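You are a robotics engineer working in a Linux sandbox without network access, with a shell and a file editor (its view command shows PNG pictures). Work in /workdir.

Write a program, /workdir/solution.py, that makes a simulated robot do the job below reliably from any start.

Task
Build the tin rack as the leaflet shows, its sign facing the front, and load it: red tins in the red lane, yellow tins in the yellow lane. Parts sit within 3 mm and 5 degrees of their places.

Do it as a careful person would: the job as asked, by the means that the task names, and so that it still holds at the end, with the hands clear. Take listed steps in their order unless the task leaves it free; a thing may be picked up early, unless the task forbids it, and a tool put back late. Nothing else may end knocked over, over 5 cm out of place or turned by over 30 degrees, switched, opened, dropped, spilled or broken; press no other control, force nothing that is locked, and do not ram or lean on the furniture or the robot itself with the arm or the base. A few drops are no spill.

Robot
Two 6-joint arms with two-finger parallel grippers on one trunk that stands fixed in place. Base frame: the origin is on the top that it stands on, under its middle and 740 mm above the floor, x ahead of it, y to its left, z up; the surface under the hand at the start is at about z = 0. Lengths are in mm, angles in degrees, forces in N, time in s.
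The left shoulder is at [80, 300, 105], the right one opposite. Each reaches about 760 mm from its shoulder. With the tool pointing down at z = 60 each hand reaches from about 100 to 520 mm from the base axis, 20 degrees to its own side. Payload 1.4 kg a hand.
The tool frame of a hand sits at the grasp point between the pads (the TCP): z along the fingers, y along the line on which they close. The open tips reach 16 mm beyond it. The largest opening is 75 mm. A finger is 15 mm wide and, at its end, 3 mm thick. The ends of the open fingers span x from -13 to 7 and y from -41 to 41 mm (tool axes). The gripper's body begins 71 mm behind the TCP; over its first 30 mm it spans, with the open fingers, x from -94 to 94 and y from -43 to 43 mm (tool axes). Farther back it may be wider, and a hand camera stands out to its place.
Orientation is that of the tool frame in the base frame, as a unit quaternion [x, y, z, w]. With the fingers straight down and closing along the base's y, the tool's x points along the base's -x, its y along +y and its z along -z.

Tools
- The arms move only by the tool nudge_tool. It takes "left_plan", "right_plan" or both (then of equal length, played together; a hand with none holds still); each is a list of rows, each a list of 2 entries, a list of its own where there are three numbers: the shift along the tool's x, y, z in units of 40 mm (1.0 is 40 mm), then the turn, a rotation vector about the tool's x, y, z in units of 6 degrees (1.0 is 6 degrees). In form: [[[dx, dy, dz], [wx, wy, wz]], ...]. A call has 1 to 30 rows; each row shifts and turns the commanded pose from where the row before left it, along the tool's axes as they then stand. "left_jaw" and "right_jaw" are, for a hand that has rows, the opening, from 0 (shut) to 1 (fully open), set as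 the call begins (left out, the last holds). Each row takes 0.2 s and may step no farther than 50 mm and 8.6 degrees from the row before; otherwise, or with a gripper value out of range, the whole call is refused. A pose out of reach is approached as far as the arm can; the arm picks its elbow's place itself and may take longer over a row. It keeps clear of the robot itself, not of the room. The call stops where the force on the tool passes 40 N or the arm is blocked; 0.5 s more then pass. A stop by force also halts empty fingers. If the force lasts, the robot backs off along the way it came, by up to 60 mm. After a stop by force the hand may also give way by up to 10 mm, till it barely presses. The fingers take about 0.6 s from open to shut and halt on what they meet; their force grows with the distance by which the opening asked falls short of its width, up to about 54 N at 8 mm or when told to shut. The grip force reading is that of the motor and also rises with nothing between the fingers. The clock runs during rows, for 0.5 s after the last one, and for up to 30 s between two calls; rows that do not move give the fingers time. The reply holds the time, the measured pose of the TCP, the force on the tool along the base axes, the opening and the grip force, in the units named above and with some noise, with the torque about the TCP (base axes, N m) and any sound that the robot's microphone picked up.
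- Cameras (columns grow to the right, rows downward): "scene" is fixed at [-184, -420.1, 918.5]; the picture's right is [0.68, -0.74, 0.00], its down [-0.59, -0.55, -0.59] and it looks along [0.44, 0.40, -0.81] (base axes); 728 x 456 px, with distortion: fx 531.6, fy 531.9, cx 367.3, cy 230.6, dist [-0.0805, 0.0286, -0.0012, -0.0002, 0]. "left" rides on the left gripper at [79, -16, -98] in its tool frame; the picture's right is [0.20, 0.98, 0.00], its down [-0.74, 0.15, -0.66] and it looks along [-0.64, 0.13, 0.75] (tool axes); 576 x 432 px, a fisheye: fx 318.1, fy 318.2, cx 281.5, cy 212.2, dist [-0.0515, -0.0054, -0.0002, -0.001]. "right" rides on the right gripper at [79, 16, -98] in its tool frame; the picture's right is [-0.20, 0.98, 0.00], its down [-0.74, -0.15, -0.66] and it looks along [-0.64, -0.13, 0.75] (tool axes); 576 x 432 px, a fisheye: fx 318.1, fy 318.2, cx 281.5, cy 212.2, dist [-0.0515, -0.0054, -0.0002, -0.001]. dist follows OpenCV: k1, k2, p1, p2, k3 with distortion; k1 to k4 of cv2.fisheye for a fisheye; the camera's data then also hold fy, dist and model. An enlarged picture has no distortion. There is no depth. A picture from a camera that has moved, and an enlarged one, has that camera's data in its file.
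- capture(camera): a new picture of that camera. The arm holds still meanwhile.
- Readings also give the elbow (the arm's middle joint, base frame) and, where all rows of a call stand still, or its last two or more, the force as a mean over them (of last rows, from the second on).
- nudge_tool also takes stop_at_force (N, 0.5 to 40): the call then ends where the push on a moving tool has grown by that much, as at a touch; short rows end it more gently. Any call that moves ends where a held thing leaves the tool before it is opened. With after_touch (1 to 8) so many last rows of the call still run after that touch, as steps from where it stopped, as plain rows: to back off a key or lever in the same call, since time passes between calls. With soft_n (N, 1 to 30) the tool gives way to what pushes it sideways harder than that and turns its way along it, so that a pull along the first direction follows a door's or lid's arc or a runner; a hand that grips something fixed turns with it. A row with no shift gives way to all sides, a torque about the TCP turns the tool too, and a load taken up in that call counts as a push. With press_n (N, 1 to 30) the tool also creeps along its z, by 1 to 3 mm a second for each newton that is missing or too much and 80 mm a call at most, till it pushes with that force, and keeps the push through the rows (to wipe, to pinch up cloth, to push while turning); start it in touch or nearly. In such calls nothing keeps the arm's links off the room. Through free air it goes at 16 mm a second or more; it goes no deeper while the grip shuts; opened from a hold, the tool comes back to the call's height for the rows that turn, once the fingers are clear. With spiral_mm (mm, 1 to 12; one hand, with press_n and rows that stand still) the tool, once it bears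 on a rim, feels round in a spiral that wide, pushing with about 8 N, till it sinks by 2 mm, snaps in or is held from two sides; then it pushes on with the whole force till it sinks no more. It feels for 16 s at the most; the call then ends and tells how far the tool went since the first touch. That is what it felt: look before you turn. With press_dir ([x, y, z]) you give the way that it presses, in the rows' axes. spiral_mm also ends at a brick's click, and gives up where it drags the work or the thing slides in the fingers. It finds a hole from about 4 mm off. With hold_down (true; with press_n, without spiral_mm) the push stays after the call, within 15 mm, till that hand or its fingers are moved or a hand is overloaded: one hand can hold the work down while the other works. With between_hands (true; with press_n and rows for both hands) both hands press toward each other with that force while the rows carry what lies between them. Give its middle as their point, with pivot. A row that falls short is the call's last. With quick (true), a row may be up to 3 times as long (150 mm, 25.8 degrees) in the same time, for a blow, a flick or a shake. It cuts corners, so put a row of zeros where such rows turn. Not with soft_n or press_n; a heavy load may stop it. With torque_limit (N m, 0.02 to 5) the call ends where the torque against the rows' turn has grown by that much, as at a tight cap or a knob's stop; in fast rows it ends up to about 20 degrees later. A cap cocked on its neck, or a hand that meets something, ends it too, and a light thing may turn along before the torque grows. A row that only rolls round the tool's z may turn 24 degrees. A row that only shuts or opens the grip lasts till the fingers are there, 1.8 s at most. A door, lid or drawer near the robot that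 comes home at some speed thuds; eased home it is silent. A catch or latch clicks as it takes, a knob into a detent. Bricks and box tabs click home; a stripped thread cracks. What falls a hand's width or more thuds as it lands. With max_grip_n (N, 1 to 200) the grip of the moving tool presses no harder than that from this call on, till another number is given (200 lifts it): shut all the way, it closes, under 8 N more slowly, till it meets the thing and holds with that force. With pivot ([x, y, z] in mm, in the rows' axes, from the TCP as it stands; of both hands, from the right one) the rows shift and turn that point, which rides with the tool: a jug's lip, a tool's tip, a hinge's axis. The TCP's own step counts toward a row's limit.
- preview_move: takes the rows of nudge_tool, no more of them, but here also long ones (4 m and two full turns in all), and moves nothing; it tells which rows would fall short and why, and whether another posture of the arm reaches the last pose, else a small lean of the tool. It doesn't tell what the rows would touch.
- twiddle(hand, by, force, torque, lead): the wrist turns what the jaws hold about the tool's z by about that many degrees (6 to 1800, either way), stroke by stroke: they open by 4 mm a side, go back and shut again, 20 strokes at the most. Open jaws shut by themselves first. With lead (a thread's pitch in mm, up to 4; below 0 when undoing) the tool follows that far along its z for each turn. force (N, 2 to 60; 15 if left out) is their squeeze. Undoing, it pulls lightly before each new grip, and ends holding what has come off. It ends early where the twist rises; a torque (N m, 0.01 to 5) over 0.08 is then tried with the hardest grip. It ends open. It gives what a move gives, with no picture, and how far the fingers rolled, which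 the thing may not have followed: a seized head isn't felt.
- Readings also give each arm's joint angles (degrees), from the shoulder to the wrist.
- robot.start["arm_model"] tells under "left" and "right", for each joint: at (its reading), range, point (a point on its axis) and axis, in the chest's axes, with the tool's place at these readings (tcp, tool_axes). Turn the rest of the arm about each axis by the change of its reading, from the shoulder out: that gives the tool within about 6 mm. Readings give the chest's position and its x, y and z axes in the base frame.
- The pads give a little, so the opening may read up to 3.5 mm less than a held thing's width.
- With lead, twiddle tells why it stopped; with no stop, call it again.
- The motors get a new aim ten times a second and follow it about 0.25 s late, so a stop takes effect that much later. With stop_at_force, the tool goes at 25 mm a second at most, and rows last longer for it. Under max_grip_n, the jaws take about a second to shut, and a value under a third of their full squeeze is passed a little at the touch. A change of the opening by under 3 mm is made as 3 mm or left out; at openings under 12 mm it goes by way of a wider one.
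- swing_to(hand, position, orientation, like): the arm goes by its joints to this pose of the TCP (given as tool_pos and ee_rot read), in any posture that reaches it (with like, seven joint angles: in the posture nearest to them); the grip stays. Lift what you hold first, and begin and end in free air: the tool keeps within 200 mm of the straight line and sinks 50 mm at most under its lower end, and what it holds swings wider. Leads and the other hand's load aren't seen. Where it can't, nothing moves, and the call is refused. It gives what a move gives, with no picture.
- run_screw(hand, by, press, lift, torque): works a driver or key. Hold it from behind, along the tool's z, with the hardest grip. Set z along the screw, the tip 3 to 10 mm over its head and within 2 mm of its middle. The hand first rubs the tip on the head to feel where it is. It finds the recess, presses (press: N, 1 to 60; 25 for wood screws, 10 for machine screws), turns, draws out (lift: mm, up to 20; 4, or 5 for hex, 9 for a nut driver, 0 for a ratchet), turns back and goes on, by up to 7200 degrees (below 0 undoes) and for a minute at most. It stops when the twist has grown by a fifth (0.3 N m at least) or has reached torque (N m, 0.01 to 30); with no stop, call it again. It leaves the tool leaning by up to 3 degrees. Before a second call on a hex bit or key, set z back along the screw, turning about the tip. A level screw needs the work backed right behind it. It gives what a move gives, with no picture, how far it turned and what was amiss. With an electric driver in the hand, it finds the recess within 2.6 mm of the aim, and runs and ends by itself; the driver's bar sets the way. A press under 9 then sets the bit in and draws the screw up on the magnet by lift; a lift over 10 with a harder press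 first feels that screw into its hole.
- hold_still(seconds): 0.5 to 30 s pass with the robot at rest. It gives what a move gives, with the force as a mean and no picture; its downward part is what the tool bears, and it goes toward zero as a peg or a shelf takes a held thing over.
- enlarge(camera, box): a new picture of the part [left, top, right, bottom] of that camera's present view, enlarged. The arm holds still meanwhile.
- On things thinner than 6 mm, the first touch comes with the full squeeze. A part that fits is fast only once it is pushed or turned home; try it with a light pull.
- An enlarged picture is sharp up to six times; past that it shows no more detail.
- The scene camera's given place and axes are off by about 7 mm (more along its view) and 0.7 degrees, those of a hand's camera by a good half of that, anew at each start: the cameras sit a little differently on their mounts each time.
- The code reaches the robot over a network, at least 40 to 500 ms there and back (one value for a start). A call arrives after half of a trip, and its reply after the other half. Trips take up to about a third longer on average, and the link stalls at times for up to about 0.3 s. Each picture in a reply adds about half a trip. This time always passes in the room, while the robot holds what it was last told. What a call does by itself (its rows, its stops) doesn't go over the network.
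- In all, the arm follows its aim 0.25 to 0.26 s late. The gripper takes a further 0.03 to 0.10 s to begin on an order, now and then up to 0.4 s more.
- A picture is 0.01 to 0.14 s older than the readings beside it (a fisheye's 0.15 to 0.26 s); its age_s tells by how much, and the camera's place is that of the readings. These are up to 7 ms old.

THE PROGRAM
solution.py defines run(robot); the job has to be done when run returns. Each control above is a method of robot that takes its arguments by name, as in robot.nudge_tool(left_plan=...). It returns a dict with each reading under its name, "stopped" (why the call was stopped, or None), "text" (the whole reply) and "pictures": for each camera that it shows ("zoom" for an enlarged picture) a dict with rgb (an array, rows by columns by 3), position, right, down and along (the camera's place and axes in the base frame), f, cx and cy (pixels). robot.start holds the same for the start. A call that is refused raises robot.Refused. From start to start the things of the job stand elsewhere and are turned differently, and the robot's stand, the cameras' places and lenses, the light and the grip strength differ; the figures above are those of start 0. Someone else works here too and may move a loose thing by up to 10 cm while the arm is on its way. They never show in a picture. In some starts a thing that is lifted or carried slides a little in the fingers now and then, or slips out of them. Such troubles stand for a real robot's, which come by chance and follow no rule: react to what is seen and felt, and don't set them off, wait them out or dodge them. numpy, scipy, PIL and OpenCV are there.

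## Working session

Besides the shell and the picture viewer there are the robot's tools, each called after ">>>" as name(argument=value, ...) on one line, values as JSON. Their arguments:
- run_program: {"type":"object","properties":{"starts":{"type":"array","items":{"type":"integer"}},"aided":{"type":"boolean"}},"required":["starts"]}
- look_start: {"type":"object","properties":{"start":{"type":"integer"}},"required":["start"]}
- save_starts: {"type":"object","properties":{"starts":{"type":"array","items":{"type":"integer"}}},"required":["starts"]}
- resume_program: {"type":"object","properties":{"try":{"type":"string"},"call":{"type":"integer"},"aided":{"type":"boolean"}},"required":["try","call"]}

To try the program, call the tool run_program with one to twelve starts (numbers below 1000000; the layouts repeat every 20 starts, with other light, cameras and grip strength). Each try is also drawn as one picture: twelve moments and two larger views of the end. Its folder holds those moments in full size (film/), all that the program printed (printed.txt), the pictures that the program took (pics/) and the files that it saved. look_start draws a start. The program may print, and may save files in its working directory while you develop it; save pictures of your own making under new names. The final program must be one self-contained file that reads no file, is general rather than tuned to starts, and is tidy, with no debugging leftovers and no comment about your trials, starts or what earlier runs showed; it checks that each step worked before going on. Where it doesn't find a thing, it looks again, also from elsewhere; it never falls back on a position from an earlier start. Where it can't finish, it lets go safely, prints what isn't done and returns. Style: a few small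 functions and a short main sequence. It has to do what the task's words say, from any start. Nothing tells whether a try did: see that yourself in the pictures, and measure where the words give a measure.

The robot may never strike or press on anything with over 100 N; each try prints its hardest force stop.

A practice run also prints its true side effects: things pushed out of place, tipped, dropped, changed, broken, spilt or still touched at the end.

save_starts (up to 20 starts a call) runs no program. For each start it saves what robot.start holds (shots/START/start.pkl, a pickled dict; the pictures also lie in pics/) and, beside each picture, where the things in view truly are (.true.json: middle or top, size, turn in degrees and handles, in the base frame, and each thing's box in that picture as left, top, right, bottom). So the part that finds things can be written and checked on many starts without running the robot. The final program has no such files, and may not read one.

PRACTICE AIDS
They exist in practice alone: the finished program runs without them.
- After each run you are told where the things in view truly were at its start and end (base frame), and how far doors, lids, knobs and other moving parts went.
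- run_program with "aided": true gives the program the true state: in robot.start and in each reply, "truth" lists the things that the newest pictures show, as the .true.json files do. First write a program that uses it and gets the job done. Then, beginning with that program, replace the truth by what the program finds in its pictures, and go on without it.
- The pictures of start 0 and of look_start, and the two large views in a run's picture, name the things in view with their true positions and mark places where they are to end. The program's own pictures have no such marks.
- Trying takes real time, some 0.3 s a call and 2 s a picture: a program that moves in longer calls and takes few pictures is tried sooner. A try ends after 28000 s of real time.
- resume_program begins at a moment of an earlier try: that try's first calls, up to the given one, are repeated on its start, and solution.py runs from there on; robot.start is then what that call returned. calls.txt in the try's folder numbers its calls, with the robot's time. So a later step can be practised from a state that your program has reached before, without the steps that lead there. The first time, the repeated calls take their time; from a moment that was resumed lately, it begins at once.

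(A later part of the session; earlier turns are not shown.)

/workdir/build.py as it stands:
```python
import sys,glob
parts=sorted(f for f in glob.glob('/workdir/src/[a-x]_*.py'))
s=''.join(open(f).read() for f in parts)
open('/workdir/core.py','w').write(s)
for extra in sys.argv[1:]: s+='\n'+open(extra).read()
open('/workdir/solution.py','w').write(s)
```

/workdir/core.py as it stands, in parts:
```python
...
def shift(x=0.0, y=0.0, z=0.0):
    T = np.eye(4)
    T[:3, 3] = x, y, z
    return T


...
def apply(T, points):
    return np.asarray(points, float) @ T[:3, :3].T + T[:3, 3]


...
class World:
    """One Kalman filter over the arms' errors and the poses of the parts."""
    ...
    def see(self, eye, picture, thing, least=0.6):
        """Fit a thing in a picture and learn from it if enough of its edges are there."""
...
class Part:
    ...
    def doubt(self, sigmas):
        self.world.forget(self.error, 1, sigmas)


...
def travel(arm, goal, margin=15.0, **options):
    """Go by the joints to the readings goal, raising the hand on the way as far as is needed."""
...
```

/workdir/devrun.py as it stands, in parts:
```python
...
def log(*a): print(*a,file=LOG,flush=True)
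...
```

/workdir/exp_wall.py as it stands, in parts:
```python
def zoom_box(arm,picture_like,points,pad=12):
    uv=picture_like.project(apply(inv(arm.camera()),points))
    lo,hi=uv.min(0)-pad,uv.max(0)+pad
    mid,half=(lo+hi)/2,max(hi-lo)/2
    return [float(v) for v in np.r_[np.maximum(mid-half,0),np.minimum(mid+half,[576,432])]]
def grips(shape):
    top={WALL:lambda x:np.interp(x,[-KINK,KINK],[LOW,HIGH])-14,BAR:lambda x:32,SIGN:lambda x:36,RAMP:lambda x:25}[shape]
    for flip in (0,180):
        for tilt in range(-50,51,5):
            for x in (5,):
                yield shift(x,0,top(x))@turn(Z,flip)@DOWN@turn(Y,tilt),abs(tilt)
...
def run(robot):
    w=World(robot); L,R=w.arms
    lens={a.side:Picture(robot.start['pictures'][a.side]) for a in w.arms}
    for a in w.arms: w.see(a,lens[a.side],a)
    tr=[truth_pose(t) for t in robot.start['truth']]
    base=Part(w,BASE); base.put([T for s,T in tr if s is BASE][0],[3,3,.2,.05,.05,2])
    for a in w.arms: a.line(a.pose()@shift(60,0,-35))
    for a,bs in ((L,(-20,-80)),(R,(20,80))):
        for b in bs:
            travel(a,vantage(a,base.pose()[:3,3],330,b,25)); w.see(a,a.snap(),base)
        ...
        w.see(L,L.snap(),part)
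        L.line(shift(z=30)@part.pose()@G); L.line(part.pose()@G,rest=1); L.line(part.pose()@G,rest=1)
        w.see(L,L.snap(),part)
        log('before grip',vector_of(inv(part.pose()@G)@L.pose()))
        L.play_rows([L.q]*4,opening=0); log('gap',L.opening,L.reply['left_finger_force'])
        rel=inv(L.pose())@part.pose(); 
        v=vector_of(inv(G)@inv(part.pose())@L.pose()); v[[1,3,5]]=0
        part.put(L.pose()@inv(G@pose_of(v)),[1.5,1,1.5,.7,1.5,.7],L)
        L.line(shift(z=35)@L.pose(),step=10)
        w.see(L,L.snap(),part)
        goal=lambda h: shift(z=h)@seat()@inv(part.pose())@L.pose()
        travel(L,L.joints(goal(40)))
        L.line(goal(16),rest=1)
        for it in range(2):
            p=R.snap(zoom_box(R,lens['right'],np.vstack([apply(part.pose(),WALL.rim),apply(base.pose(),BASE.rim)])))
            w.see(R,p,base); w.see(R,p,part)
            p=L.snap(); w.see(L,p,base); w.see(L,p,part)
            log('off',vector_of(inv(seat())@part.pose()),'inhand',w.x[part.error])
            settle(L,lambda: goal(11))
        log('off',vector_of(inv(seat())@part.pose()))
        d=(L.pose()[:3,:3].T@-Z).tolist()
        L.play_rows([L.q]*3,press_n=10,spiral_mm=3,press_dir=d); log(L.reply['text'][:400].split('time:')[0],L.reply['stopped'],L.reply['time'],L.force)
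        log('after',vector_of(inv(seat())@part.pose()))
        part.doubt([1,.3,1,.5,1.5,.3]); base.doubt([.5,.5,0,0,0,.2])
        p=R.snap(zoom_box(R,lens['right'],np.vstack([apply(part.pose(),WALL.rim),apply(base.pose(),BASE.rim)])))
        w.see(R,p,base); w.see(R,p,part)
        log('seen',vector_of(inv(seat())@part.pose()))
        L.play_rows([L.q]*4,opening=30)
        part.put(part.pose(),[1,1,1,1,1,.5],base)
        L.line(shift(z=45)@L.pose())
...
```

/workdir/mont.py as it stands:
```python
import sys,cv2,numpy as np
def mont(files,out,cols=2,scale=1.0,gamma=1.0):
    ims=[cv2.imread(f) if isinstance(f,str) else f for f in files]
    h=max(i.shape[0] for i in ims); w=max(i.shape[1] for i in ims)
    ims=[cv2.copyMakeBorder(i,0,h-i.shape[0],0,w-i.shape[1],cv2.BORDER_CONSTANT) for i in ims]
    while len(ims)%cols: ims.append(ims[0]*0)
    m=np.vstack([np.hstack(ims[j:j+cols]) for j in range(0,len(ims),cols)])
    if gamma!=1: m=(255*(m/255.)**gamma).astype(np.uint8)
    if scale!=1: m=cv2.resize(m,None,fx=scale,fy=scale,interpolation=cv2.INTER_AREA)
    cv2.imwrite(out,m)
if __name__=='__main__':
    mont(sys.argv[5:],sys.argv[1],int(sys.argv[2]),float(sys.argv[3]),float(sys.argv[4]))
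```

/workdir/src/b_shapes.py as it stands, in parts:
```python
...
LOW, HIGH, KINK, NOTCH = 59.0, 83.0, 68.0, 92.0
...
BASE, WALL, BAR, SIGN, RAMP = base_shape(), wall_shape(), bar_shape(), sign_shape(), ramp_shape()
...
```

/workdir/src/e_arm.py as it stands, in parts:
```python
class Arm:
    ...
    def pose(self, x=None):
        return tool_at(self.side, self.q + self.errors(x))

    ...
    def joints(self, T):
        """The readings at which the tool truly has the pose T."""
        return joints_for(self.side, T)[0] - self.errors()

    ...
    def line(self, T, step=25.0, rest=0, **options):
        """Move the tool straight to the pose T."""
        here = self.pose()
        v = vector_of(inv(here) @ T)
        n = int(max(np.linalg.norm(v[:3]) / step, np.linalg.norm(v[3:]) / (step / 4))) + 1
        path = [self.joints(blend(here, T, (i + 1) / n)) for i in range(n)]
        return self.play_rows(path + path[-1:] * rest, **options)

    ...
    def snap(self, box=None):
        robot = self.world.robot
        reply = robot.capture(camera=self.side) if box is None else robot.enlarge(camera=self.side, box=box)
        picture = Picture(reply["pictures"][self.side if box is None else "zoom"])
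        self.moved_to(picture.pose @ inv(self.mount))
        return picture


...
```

View /workdir/v/a.png

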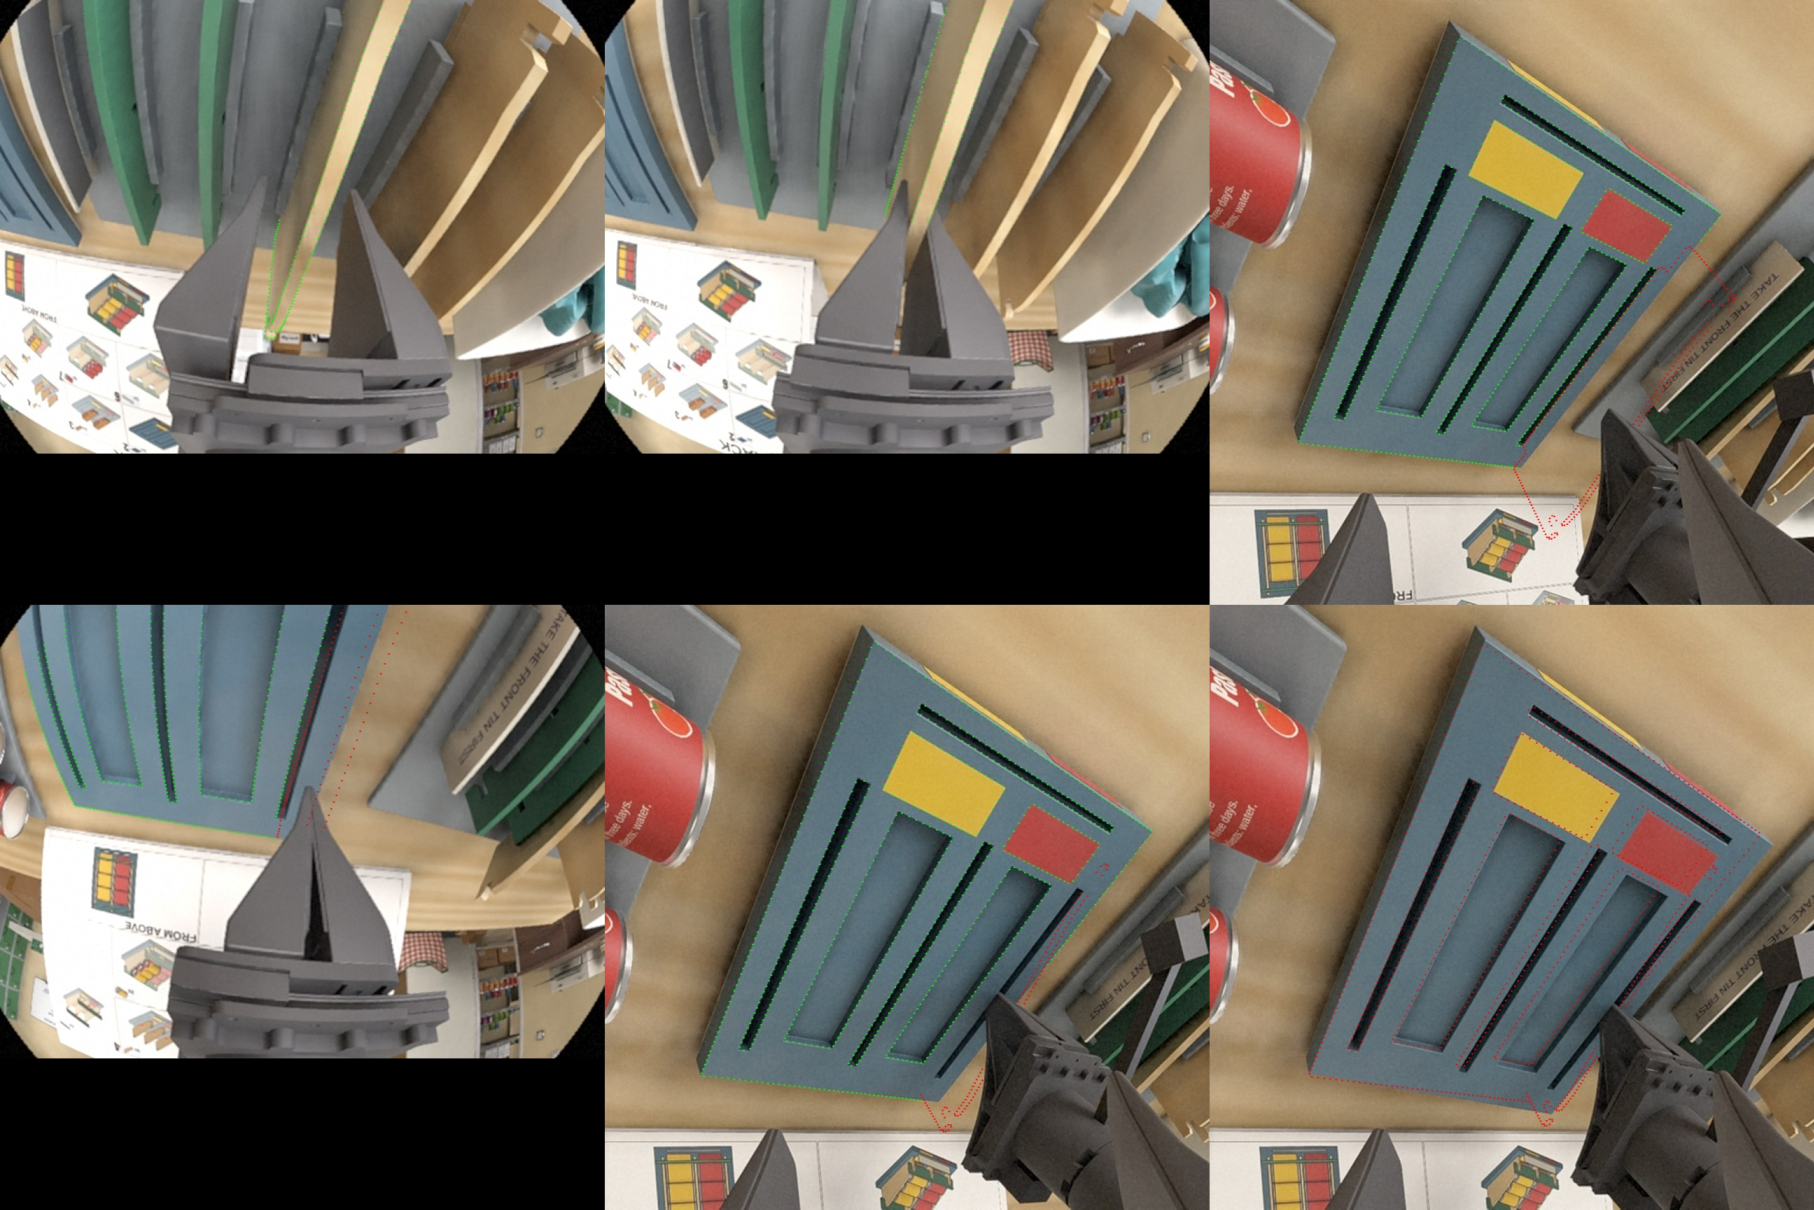

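```bash
cd /workdir && D=runs/012_start0 && sed -n 14,32p $D/calls.txt | tr '\n' ';' ; ls $D/film; cat $D/printed.txt | head
```

```text
14 29.1 s capture;15 32.1 s nudge_tool;16 34.4 s nudge_tool;17 34.7 s capture;18 36.2 s nudge_tool;19 37.7 s nudge_tool;20 38.9 s nudge_tool;21 39.3 s capture;22 41.4 s nudge_tool;23 43.1 s nudge_tool;24 43.4 s capture;25 46.2 s nudge_tool;26 48.7 s nudge_tool;27 49.0 s enlarge;28 50.2 s capture;29 52.9 s nudge_tool;30 55.1 s nudge_tool;31 57.4 s nudge_tool;32 57.7 s enlarge;00_0s.png
01_11s.png
02_32s.png
03_43s.png
04_55s.png
05_92s.png
06_110s.png
07_130s.png
08_146s.png
09_178s.png
10_210s.png
11_239s.png
```

View /workdir/runs/012_start0/film.png

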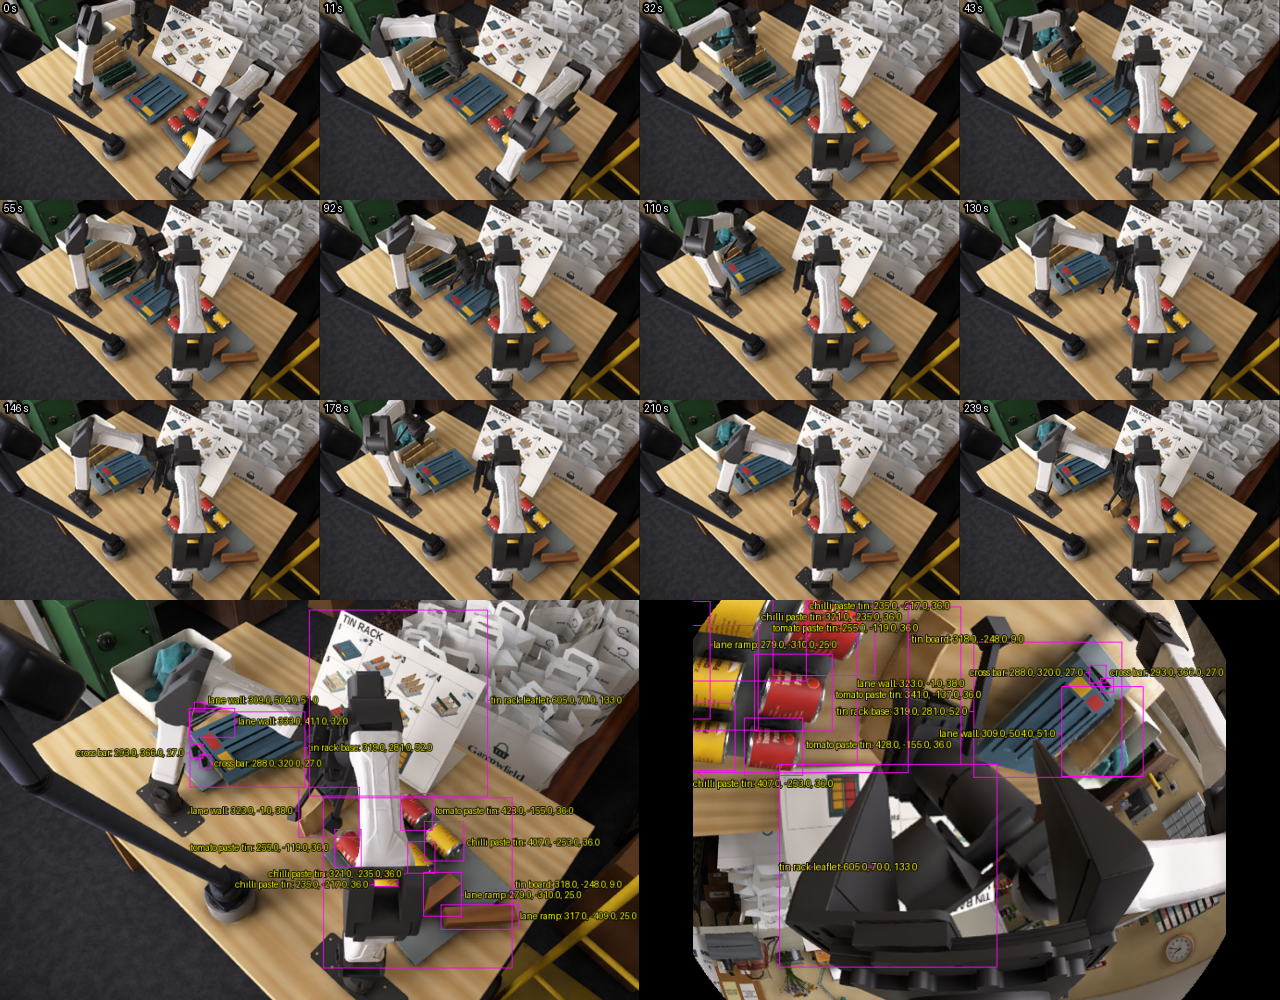

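```bash
cd /workdir
cat >> devrun.py <<'E'
class Spy:
    def __init__(s,robot): s.r=robot; s.n=0; s.start=robot.start; s.Refused=robot.Refused
    def __getattr__(s,name):
        f=getattr(s.r,name)
        def call(**k):
            r=f(**k); s.n+=1
            if 'truth' in r: s.truth=r['truth']
            if name not in('capture','enlarge'):
                side='left' if 'left_plan' in k else 'right'
                o={a:(np.round(b,1).tolist() if not isinstance(b,str) else b) for a,b in k.items() if 'plan' not in a}
                extra=' '.join(l for l in r['text'].split('\n') if l.split(':')[0] not in r or l.startswith('stopped'))
                log(f"#{s.n} {r['time']:.0f}s {side[0]} {len(k.get(side+'_plan',[]))} {o or ''} p",np.array(r[side+'_tool_pos']).round(1),'f',np.array(r.get(side+'_mean force',r[side+'_wrist_force'])).round(),'g',r[side+'_finger_gap'],r['stopped'] or '',extra[:300])
            return r
        return call
E
cat > exp_r.py <<'E'
def run(robot):
    r=Spy(robot)
    T=shift(*robot.start['left_tool_pos']) if 'left_tool_pos' in robot.start else None
    a=r.nudge_tool(left_plan=[[[0,0,0],[0,0,0]]]*3)
    R=Rot.from_quat(a['left_ee_rot']).as_matrix()
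    for d in [Z*20]*3+[-Y*40]*6:
        r.nudge_tool(left_plan=[[(R.T@d/80).tolist(),[0,0,0]]]*2)
E
python3 build.py devrun.py exp_r.py
```

```text
(no output)
```

>>> resume_program(try="012_start0", call=23)

```text
start 0: the program ran to its end; ended at 56 s after 10 calls; force stops 0; side effects: rack wall2 is still touched; picture: runs/013_start0/film.png
truly, at the start (base frame, mm): tin rack base middle [318.0, 66.0, 11.0], turned -94.0 degrees; lane wall middle [310.0, 468.0, 51.0], turned -99.0 degrees; lane wall middle [303.0, 423.0, 51.0], turned -99.0 degrees; lane wall middle [296.0, 377.0, 51.0], turned -99.0 degrees; cross bar middle [289.0, 332.0, 27.0], turned -9.0 degrees; cross bar middle [282.0, 286.0, 27.0], turned -9.0 degrees; lane ramp middle [279.0, -310.0, 25.0], turned 80.0 degrees; lane ramp middle [317.0, -409.0, 25.0], turned 47.0 degrees; tomato paste tin middle [255.0, -119.0, 36.0], turned -101.0 degrees; tomato paste tin middle [341.0, -137.0, 36.0], turned -101.0 degrees; tomato paste tin middle [428.0, -155.0, 36.0], turned -101.0 degrees; chilli paste tin middle [235.0, -217.0, 36.0], turned -101.0 degrees; chilli paste tin middle [321.0, -235.0, 36.0], turned -101.0 degrees; chilli paste tin middle [407.0, -253.0, 36.0], turned -101.0 degrees; rack sign middle [275.0, 241.0, 27.0], turned -9.0 degrees; tin board middle [318.0, -248.0, 9.0], turned -102.0 degrees
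truly, at the end (base frame, mm): tin rack base middle [318.0, 66.0, 11.0], turned -94.0 degrees; lane wall middle [310.0, 468.0, 51.0], turned -99.0 degrees; lane wall middle [303.0, 423.0, 51.0], turned -99.0 degrees; lane wall middle [293.0, 136.0, 117.0], turned -98.0 degrees; cross bar middle [289.0, 332.0, 27.0], turned -9.0 degrees; cross bar middle [282.0, 286.0, 27.0], turned -9.0 degrees; lane ramp middle [279.0, -310.0, 25.0], turned 80.0 degrees; lane ramp middle [317.0, -409.0, 25.0], turned 47.0 degrees; tomato paste tin middle [255.0, -119.0, 36.0], turned -101.0 degrees; tomato paste tin middle [341.0, -137.0, 36.0], turned -101.0 degrees; tomato paste tin middle [428.0, -155.0, 36.0], turned -101.0 degrees; chilli paste tin middle [235.0, -217.0, 36.0], turned -101.0 degrees; chilli paste tin middle [321.0, -235.0, 36.0], turned -101.0 degrees; chilli paste tin middle [407.0, -253.0, 36.0], turned -101.0 degrees; rack sign middle [275.0, 241.0, 27.0], turned -9.0 degrees; plywood parts board middle [292.0, 354.0, 15.0], turned -99.0 degrees
```

```bash
cd /workdir && cat $(ls -d runs/* | tail -1)/log.txt | cut -c1-360
```

```text
#1 44s l 3  p [299.9 374.9  90.6] f [-0. -0. -2.] g 5.1  
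#2 46s l 2  p [300.2 375.  111.1] f [-0. -0. -1.] g 6.6  
#3 47s l 2  p [301.1 375.2 131.3] f [-0. -0. -3.] g 5.1  
#4 48s l 2  p [300.7 375.  151.6] f [-1. -1. -2.] g 5.1  
#5 49s l 2  p [302.4 336.5 156.8] f [1. 0. 0.] g 5.1  
#6 51s l 2  p [301.8 296.2 155.6] f [1. 2. 1.] g 5.1  
#7 52s l 2  p [298.9 256.1 155.8] f [-0.  0. -0.] g 5.1  
#8 53s l 2  p [296.1 217.4 152.9] f [-2.  1. -2.] g 5.1  
#9 54s l 2  p [296.7 177.6 154.4] f [-1.  0. -1.] g 5.1  
#10 56s l 2  p [297.9 137.8 155. ] f [-3.  1. -2.] g 5.1  
```

```bash
cd /workdir && cat > exp_r.py <<'E'
def run(robot):
    r=Spy(robot)
    a=r.nudge_tool(left_plan=[[[0,0,0],[0,0,0]]]*3)
    for c in ('left','right'): cv2.imwrite(c+'.png',robot.capture(camera=c)['pictures'][c]['rgb'][...,::-1])
E
python3 - <<'E'
import cv2
im=cv2.imread('/workdir/runs/013_start0/film.png'); print(im.shape); cv2.imwrite('/workdir/v/a.png',im[600:])
E
```

```text
(1000, 1280, 3)
```

View /workdir/v/a.png

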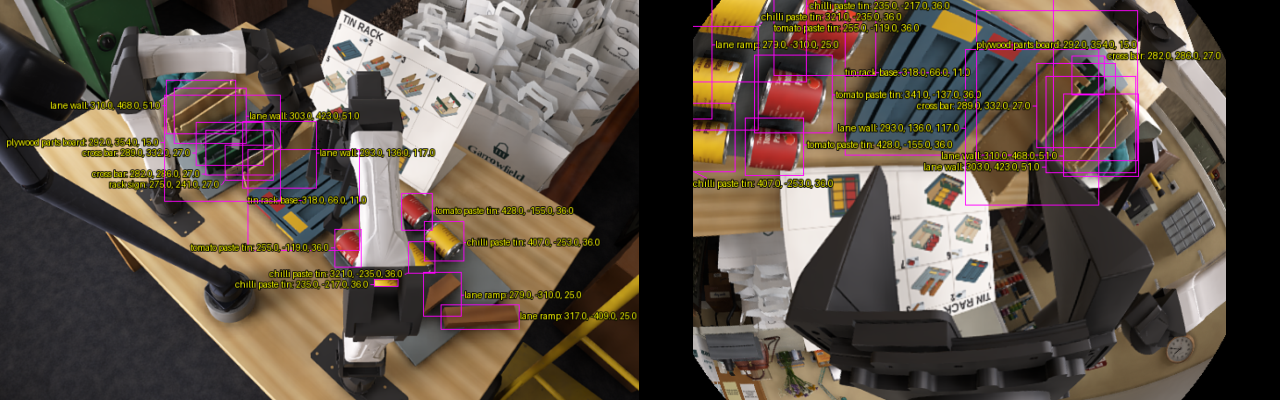

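```bash
cd /workdir
python3 - <<'E'
s=open('/workdir/exp_wall.py').read()
s=s.replace("WALL:lambda x:np.interp(x,[-KINK,KINK],[LOW,HIGH])-14","WALL:lambda x:41")
s=s.replace("    w=World(robot); L,R=w.arms","    robot=Spy(robot); w=World(robot); L,R=w.arms")
s=s.replace("        L.line(shift(z=35)@L.pose(),step=10)\n","        L.line(shift(z=70)@L.pose(),step=10)\n")
s=s.replace("        travel(L,L.joints(goal(40)))\n        L.line(goal(16),rest=1)\n","""        travel(L,L.joints(goal(60)))
        if L.opening<2: return
        p=R.snap(zoom_box(R,lens['right'],np.vstack([apply(part.pose(),WALL.rim),apply(base.pose(),BASE.rim)])))
        w.see(R,p,base)
        if not w.see(R,p,part,.7):
            part.doubt([6,0,15,0,6,0])
            if not w.see(R,p,part): return
        L.line(goal(16),rest=1)
""")
s=s.replace("        d=(L.pose()","        if L.opening<2: return\n        d=(L.pose()")
s=s.replace("log(L.reply['text'][:400].split('time:')[0],L.reply['stopped'],L.reply['time'],L.force)","")
open('/workdir/exp_wall.py','w').write(s)
E
python3 build.py devrun.py exp_wall.py
```

```text
(no output)
```

>>> run_program(starts=[0], aided=true)

```text
start 0: the program ran to its end; ended at 223 s after 101 calls; force stops 0; side effects: rack wall0 is still touched; picture: runs/014_start0/film.png
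truly, at the start (base frame, mm): tin rack base middle [318.0, 66.0, 11.0], turned -94.0 degrees; lane wall middle [310.0, 468.0, 51.0], turned -99.0 degrees; lane wall middle [303.0, 423.0, 51.0], turned -99.0 degrees; lane wall middle [296.0, 377.0, 51.0], turned -99.0 degrees; cross bar middle [289.0, 332.0, 27.0], turned -9.0 degrees; cross bar middle [282.0, 286.0, 27.0], turned -9.0 degrees; lane ramp middle [279.0, -310.0, 25.0], turned 80.0 degrees; lane ramp middle [317.0, -409.0, 25.0], turned 47.0 degrees; tomato paste tin middle [255.0, -119.0, 36.0], turned -101.0 degrees; tomato paste tin middle [341.0, -137.0, 36.0], turned -101.0 degrees; tomato paste tin middle [428.0, -155.0, 36.0], turned -101.0 degrees; chilli paste tin middle [235.0, -217.0, 36.0], turned -101.0 degrees; chilli paste tin middle [321.0, -235.0, 36.0], turned -101.0 degrees; chilli paste tin middle [407.0, -253.0, 36.0], turned -101.0 degrees; rack sign middle [275.0, 241.0, 27.0], turned -9.0 degrees; tin board middle [318.0, -248.0, 9.0], turned -102.0 degrees
truly, at the end (base frame, mm): tin rack base middle [318.0, 66.0, 11.0], turned -94.0 degrees; lane wall middle [323.0, -3.0, 55.0], turned -94.0 degrees; lane wall middle [328.0, 65.0, 54.0], turned -94.0 degrees; lane wall middle [333.0, 140.0, 54.0], turned -94.0 degrees; cross bar middle [289.0, 332.0, 27.0], turned -9.0 degrees; cross bar middle [282.0, 286.0, 27.0], turned -9.0 degrees; lane ramp middle [279.0, -310.0, 25.0], turned 80.0 degrees; lane ramp middle [317.0, -409.0, 25.0], turned 47.0 degrees; tomato paste tin middle [255.0, -119.0, 36.0], turned -101.0 degrees; tomato paste tin middle [341.0, -137.0, 36.0], turned -101.0 degrees; tomato paste tin middle [428.0, -155.0, 36.0], turned -101.0 degrees;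 chilli paste tin middle [235.0, -217.0, 36.0], turned -101.0 degrees; chilli paste tin middle [321.0, -235.0, 36.0], turned -101.0 degrees; chilli paste tin middle [407.0, -253.0, 36.0], turned -101.0 degrees; rack sign middle [275.0, 241.0, 27.0], turned -9.0 degrees; tin board middle [318.0, -248.0, 9.0], turned -102.0 degrees
```

```bash
cd /workdir && cat $(ls -d runs/* | tail -1)/log.txt | sed -n '20,$p' | grep -v "^#.* l 7  p" | cut -c1-330 | sed 's/ s \[.*//'
```

```text
#16 34s l 7 {'left_jaw': 0.5} p [303.1 377.7 110. ] f [1. 0. 1.] g 35.9  
  o009 l wall       0.97/145 d [ 0.95 -0.88  0.69  0.3  -0.15  0.13]
#18 36s l 2  p [303.5 376.1  79. ] f [ 2. -1.  1.] g 35.9  
#19 37s l 3  p [303.1 375.5  48.4] f [ 1. -1.  1.] g 35.9  
#20 38s l 2  p [302.5 375.3  46.8] f [ 0. -1.  0.] g 35.9  
  o010 l wall       0.94/125 d [ 0.57  0.13 -0.66  0.06  0.08 -0.12]
before grip [ 0.6  -0.44  1.25  0.12  0.1  -0.28]
#22 41s l 4 {'left_jaw': 0.0} p [302.4 375.3  46.6] f [-0. -0.  1.] g 5.1  
gap 5.1 54.9
#23 43s l 8  p [300.1 375.8 107.9] f [ 0.  0. -2.] g 5.1  
  o011 l wall       1.00/80 d [ 0.34  0.44  0.07  0.12 -0.04 -0.13]
#25 47s l 10  p [338.8 145.8 115.4] f [-3.  2. -3.] g 5.1  
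  o012 r base       0.99/820 d [-0.39  3.52 -0.05  0.16  0.15 -0.21]
  o012 r wall       0.91/167 d [ 0.29  2.61 -1.27  0.21  0.35  0.3 ]
#27 49s l 3  p [341.7 144.1  73.3] f [ 1. -0.  0.] g 5.1  
  o013 r base       1.00/769 d [-0.03  0.07  0.03  0.01  0.04  0.  ]
  o013 r wall       0.94/195 d [ 0.22  0.87 -0.94  0.19  0.01 -0.11]
  o014 l base       0.96/376 d [-1.59  0.36 -0.56 -0.14  0.08  0.06]
  o014 l wall       0.99/80 d [ 0.01 -0.1  -0.05 -0.06 -0.    0.  ]
off [ 4.12 -0.56 21.56 -0.04 -0.62  0.32] inhand [0.72 0.57 0.09 0.11 0.25 0.08]
   settle [ 0.41  0.82  2.72 -0.23  0.09 -0.2 ]
   settle [ 2.96  1.14  2.02 -0.32  0.66  0.05]
   settle [ 0.42 -0.43  0.99 -0.2   0.08  0.03]
   settle [-0.32 -0.07  1.12  0.13  0.09 -0.  ]
   settle [-0.04 -0.01 -0.15  0.02 -0.03  0.01]
  o015 r base       1.00/720 d [ 0.24  0.14  0.02  0.   -0.01 -0.03]
  o015 r wall       0.83/187 d [ 0.37  0.84 -0.4   0.19 -0.1   0.05]
  o016 l base       0.95/357 d [-0.72  0.86 -0.2   0.09  0.11  0.07]
  o016 l wall       0.99/80 d [ 0.01 -0.07 -0.01 -0.03  0.   -0.  ]
off [ 0.54  0.08 10.7   0.09 -0.01  0.06] inhand [0.97 0.58 0.12 0.09 0.22 0.1 ]
   settle [ 0.15  0.21 -0.98  0.1  -0.02  0.09]
off [-0.31  0.15 11.93 -0.08 -0.02 -0.1 ]
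#38 83s l 3 {'press_n': 10, 'spiral_mm': 3, 'press_dir': [0.2, 0.0, 1.0]} p [339.1 143.5  56.9] f [1. 1. 8.] g 5.1  
after [ 5.23 -2.2   5.76 -1.08 -5.84  0.  ]
  o017 r base       1.00/686 d [ 0.14  0.05 -0.08 -0.02 -0.02 -0.05]
  o017 r wall       0.89/145 d [-2.47  1.2   1.36 -0.04  5.73 -0.36]
seen [ 2.62 -1.    6.8  -1.12 -0.13 -0.38]
#40 86s l 4 {'left_jaw': 0.4} p [324.8 148.1  46.3] f [1. 0. 2.] g 30.0  
#41 87s l 2  p [319.  150.3  80.8] f [ 0.  1. -2.] g 30.0  
  o018 r base       1.00/719 d [ 0.15  0.12  0.07  0.01 -0.   -0.01]
  o018 r wall       0.39/151 d [ 1.41 -1.21 -0.7   1.16 -0.97  0.39]
final [-13.71   2.93  -3.91  -0.59   2.83  -0.22]
grip (10.5, np.float64(13.862870661205449), 15)
#43 94s l 21 {'left_jaw': 0.5} p [314.  420.3 115.9] f [ 1. -0.  1.] g 36.3  
  o019 l wall       0.92/142 d [-0.61 -1.74 -0.79  0.26  0.2  -0.3 ]
#45 95s l 2  p [310.4 420.1  78.1] f [1. 1. 1.] g 36.3  
#46 97s l 3  p [311.8 421.6  47.9] f [1. 1. 2.] g 36.3  
#47 98s l 2  p [310.9 420.7  47.1] f [-0. -1.  0.] g 36.3  
  o020 l wall       0.91/141 d [ 0.09  0.43 -0.27  0.12  0.1  -0.02]
before grip [ 0.28  0.45  1.2  -0.07  0.13  0.05]
#49 100s l 4 {'left_jaw': 0.0} p [310.3 420.4  46.4] f [1. 1. 1.] g 5.1  
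gap 5.1 54.0
#50 103s l 8  p [307.4 419.5 107.7] f [-0.  0. -2.] g 5.1  
  o021 l wall       1.00/82 d [-0.23  0.13  0.05 -0.18  0.05 -0.14]
#52 108s l 17  p [332.5  67.7 116.6] f [-1.  1. -2.] g 5.1  
  o022 r base       0.98/631 d [ 0.03  0.11  0.17 -0.    0.01 -0.03]
  o022 r wall       0.92/198 d [ 0.36  0.85 -1.77  0.62  0.01 -0.43]
#54 110s l 3  p [335.8  63.4  71.8] f [ 1. -0.  1.] g 5.1  
  o023 r base       0.99/534 d [ 0.11  0.02  0.08  0.01 -0.01 -0.01]
  o023 r wall       0.94/181 d [-0.52 -0.55 -1.33  0.13  0.18 -0.36]
  o024 l base       0.98/307 d [-1.34 -0.66 -0.43 -0.25  0.26 -0.18]
  o024 l wall       0.99/82 d [ 0.03  0.12 -0.15  0.02 -0.02  0.01]
off [ 2.98 -4.17 19.85 -0.08 -0.47  0.01] inhand [-0.39  0.21  0.5   0.07  0.05 -0.15]
   settle [ 0.29  0.33  2.72 -0.06  0.34 -0.23]
   settle [ 0.78  0.4   2.58 -0.25  0.34  0.02]
   settle [ 1.8   1.23  1.97 -0.36  0.33  0.04]
   settle [ 1.76  1.13  1.   -0.01  0.22  0.1 ]
   settle [-1.17 -0.36 -1.48  0.18 -0.25 -0.28]
  o025 r base       0.98/519 d [ 0.11  0.16  0.01  0.02 -0.02  0.01]
  o025 r wall       0.65/176 d [ 0.08  0.96 -0.38  0.19  0.09 -0.04]
  o026 l base       0.93/311 d [-0.66 -0.42 -0.14 -0.05  0.2  -0.21]
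  o026 l wall       1.00/82 d [ 0.03  0.05 -0.08  0.01 -0.    0.02]
off [ 1.35 -0.23 12.19 -0.22 -0.07  0.32] inhand [-0.57  0.26  0.55  0.12  0.14 -0.13]
   settle [ 0.18 -0.32 -1.28 -0.07 -0.03  0.04]
   settle [-1.32 -1.52 -0.82  0.14 -0.37 -0.11]
   settle [0.41 0.22 0.11 0.05 0.09 0.14]
off [-0.44  0.21 10.8  -0.01  0.09 -0.15]
#67 149s l 3 {'press_n': 10, 'spiral_mm': 3, 'press_dir': [0.3, 0.0, 1.0]} p [331.4  66.   48.3] f [-0.  1.  8.] g 5.1  
after [ 0.82 -1.44 -2.92 -0.78 -4.33  0.16]
  o027 r base       0.97/511 d [ 0.08  0.14 -0.15 -0.01 -0.02 -0.  ]
  o027 r wall       0.95/100 d [-0.79  1.12  1.47 -0.24  4.39 -0.33]
seen [-0.18 -0.31 -1.56 -1.03  0.05 -0.21]
#69 151s l 4 {'left_jaw': 0.4} p [321.7  66.4  37.9] f [1. 0. 4.] g 30.0  
#70 153s l 2  p [315.9  70.3  68.9] f [-1.  1. -2.] g 30.0  
  o028 r base       0.98/515 d [ 0.02  0.   -0.01  0.   -0.01 -0.  ]
  o028 r wall       0.31/136 d [ 0.01  0.3   0.29 -0.28  0.67 -0.14]
final [-11.25  -0.54 -11.98  -0.85   2.35   0.53]
grip (np.float64(9.916561581540705), np.float64(11.916561581540705), 20)
#72 160s l 27 {'left_jaw': 0.5} p [321.2 464.9 115.8] f [-0.  0.  1.] g 36.3  
  o029 l wall       0.94/142 d [ 0.12 -1.42 -0.68  0.24  0.12 -0.24]
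#74 162s l 2  p [318.4 465.9  79.3] f [0. 0. 2.] g 36.3  
#75 163s l 3  p [318.5 465.3  48.2] f [0. 0. 1.] g 36.3  
#76 164s l 2  p [318.9 465.4  47.5] f [-0.  0.  1.] g 36.3  
  o030 l wall       0.85/154 d [ 0.53  0.18 -0.07  0.14  0.1  -0.09]
before grip [ 0.55 -0.18  1.14  0.12  0.08  0.  ]
#78 167s l 4 {'left_jaw': 0.0} p [318.8 464.9  46.8] f [-1. -0.  1.] g 5.1  
gap 5.1 54.6
#79 169s l 8  p [316.8 464.1 106. ] f [-1. -1. -3.] g 5.1  
  o031 l wall       1.00/83 d [-0.68  0.37 -0.16  0.2   0.17 -0.06]
#81 175s l 22  p [327.7 -10.4 111.2] f [-1.  2. -2.] g 5.1  
  o032 r base       0.87/469 d [-0.    0.06 -0.03 -0.01 -0.   -0.02]
  o032 r wall       0.93/149 d [-1.17  0.49 -6.6   0.85  0.28 -0.  ]
#83 177s l 3  p [331.  -15.3  77.6] f [ 0. -1.  1.] g 5.1  
  o033 r base       0.91/385 d [-0.05  0.31  0.14  0.04  0.01 -0.02]
  o033 r wall       0.98/164 d [-0.14 -1.14  0.05  0.3  -0.33 -0.34]
  o034 l base       0.87/119 d [-0.43 -1.49 -2.21 -0.58 -0.07  0.2 ]
  o034 l wall       0.12/82 d [-0.   -0.06  0.04 -0.01 -0.01 -0.01]
off [ 2.92 -3.58 23.66  0.33 -1.25 -0.38] inhand [-0.65  0.35 -0.    0.31 -0.01 -0.02]
   settle [ 1.32 -0.22  2.07  0.26  0.39 -0.28]
   settle [2.45 0.61 2.07 0.   0.4  0.23]
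   settle [ 0.72  1.12  1.69 -0.18  0.28 -0.2 ]
   settle [ 0.5   0.7   1.1  -0.23  0.05  0.15]
   settle [-0.23 -0.1  -0.14 -0.26 -0.07 -0.08]
  o035 r base       0.90/386 d [ 0.18  0.04  0.13 -0.    0.   -0.03]
  o035 r wall       0.99/161 d [ 0.54  0.33 -0.26  0.1  -0.09  0.1 ]
  o036 l base       0.76/168 d [ 0.49 -0.57 -0.23 -0.   -0.09  0.05]
  o036 l wall       0.05/82 d [-0.02 -0.05  0.03 -0.01 -0.   -0.  ]
off [ 1.56  0.72 10.93  0.26 -0.09  0.19] inhand [-0.71  0.35 -0.02  0.31 -0.01  0.01]
   settle [ 0.05 -1.32  0.22  0.19  0.09  0.12]
   settle [-0.65  0.64  0.82 -0.18 -0.13 -0.05]
   settle [ 1.1   0.01  0.22 -0.15  0.1   0.06]
   settle [ 0.04 -0.02 -0.09  0.19 -0.01 -0.01]
off [-0.07 -0.16 11.07 -0.18 -0.01 -0.06]
#97 218s l 3 {'press_n': 10, 'spiral_mm': 3, 'press_dir': [0.3, 0.0, 0.9]} p [328.3 -13.8  60. ] f [1. 1. 8.] g 5.1  
after [ 3.71 -4.34  7.64 -3.79 -6.25  0.84]
  o037 r base       0.83/344 d [ 0.07 -0.01 -0.16 -0.01 -0.02 -0.03]
  o037 r wall       0.85/111 d [-2.46  1.01 -0.53  0.2   5.53 -0.36]
seen [ 1.34 -3.46  6.8  -3.61 -0.74  0.33]
#99 222s l 4 {'left_jaw': 0.4} p [314.7  -5.   38.7] f [-0.  0.  3.] g 30.0  
#100 223s l 2  p [310.5   0.4  69.3] f [ 0. -0. -1.] g 30.0  
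  o038 r base       0.78/366 d [ 0.   -0.02  0.18  0.01  0.02  0.01]
  o038 r wall       0.12/110 d [ 0.2  -0.13  0.03  0.19  0.43  0.01]
final [-15.57   5.8  -14.26  -1.49   3.44  -0.07]
```

```bash
cd /workdir && D=runs/014_start0 && python3 mont.py v/a.png 2 1 1 $D/o015.jpg $D/o016.jpg $D/o027.jpg $D/o034.jpg
```

```text
(no output)
```

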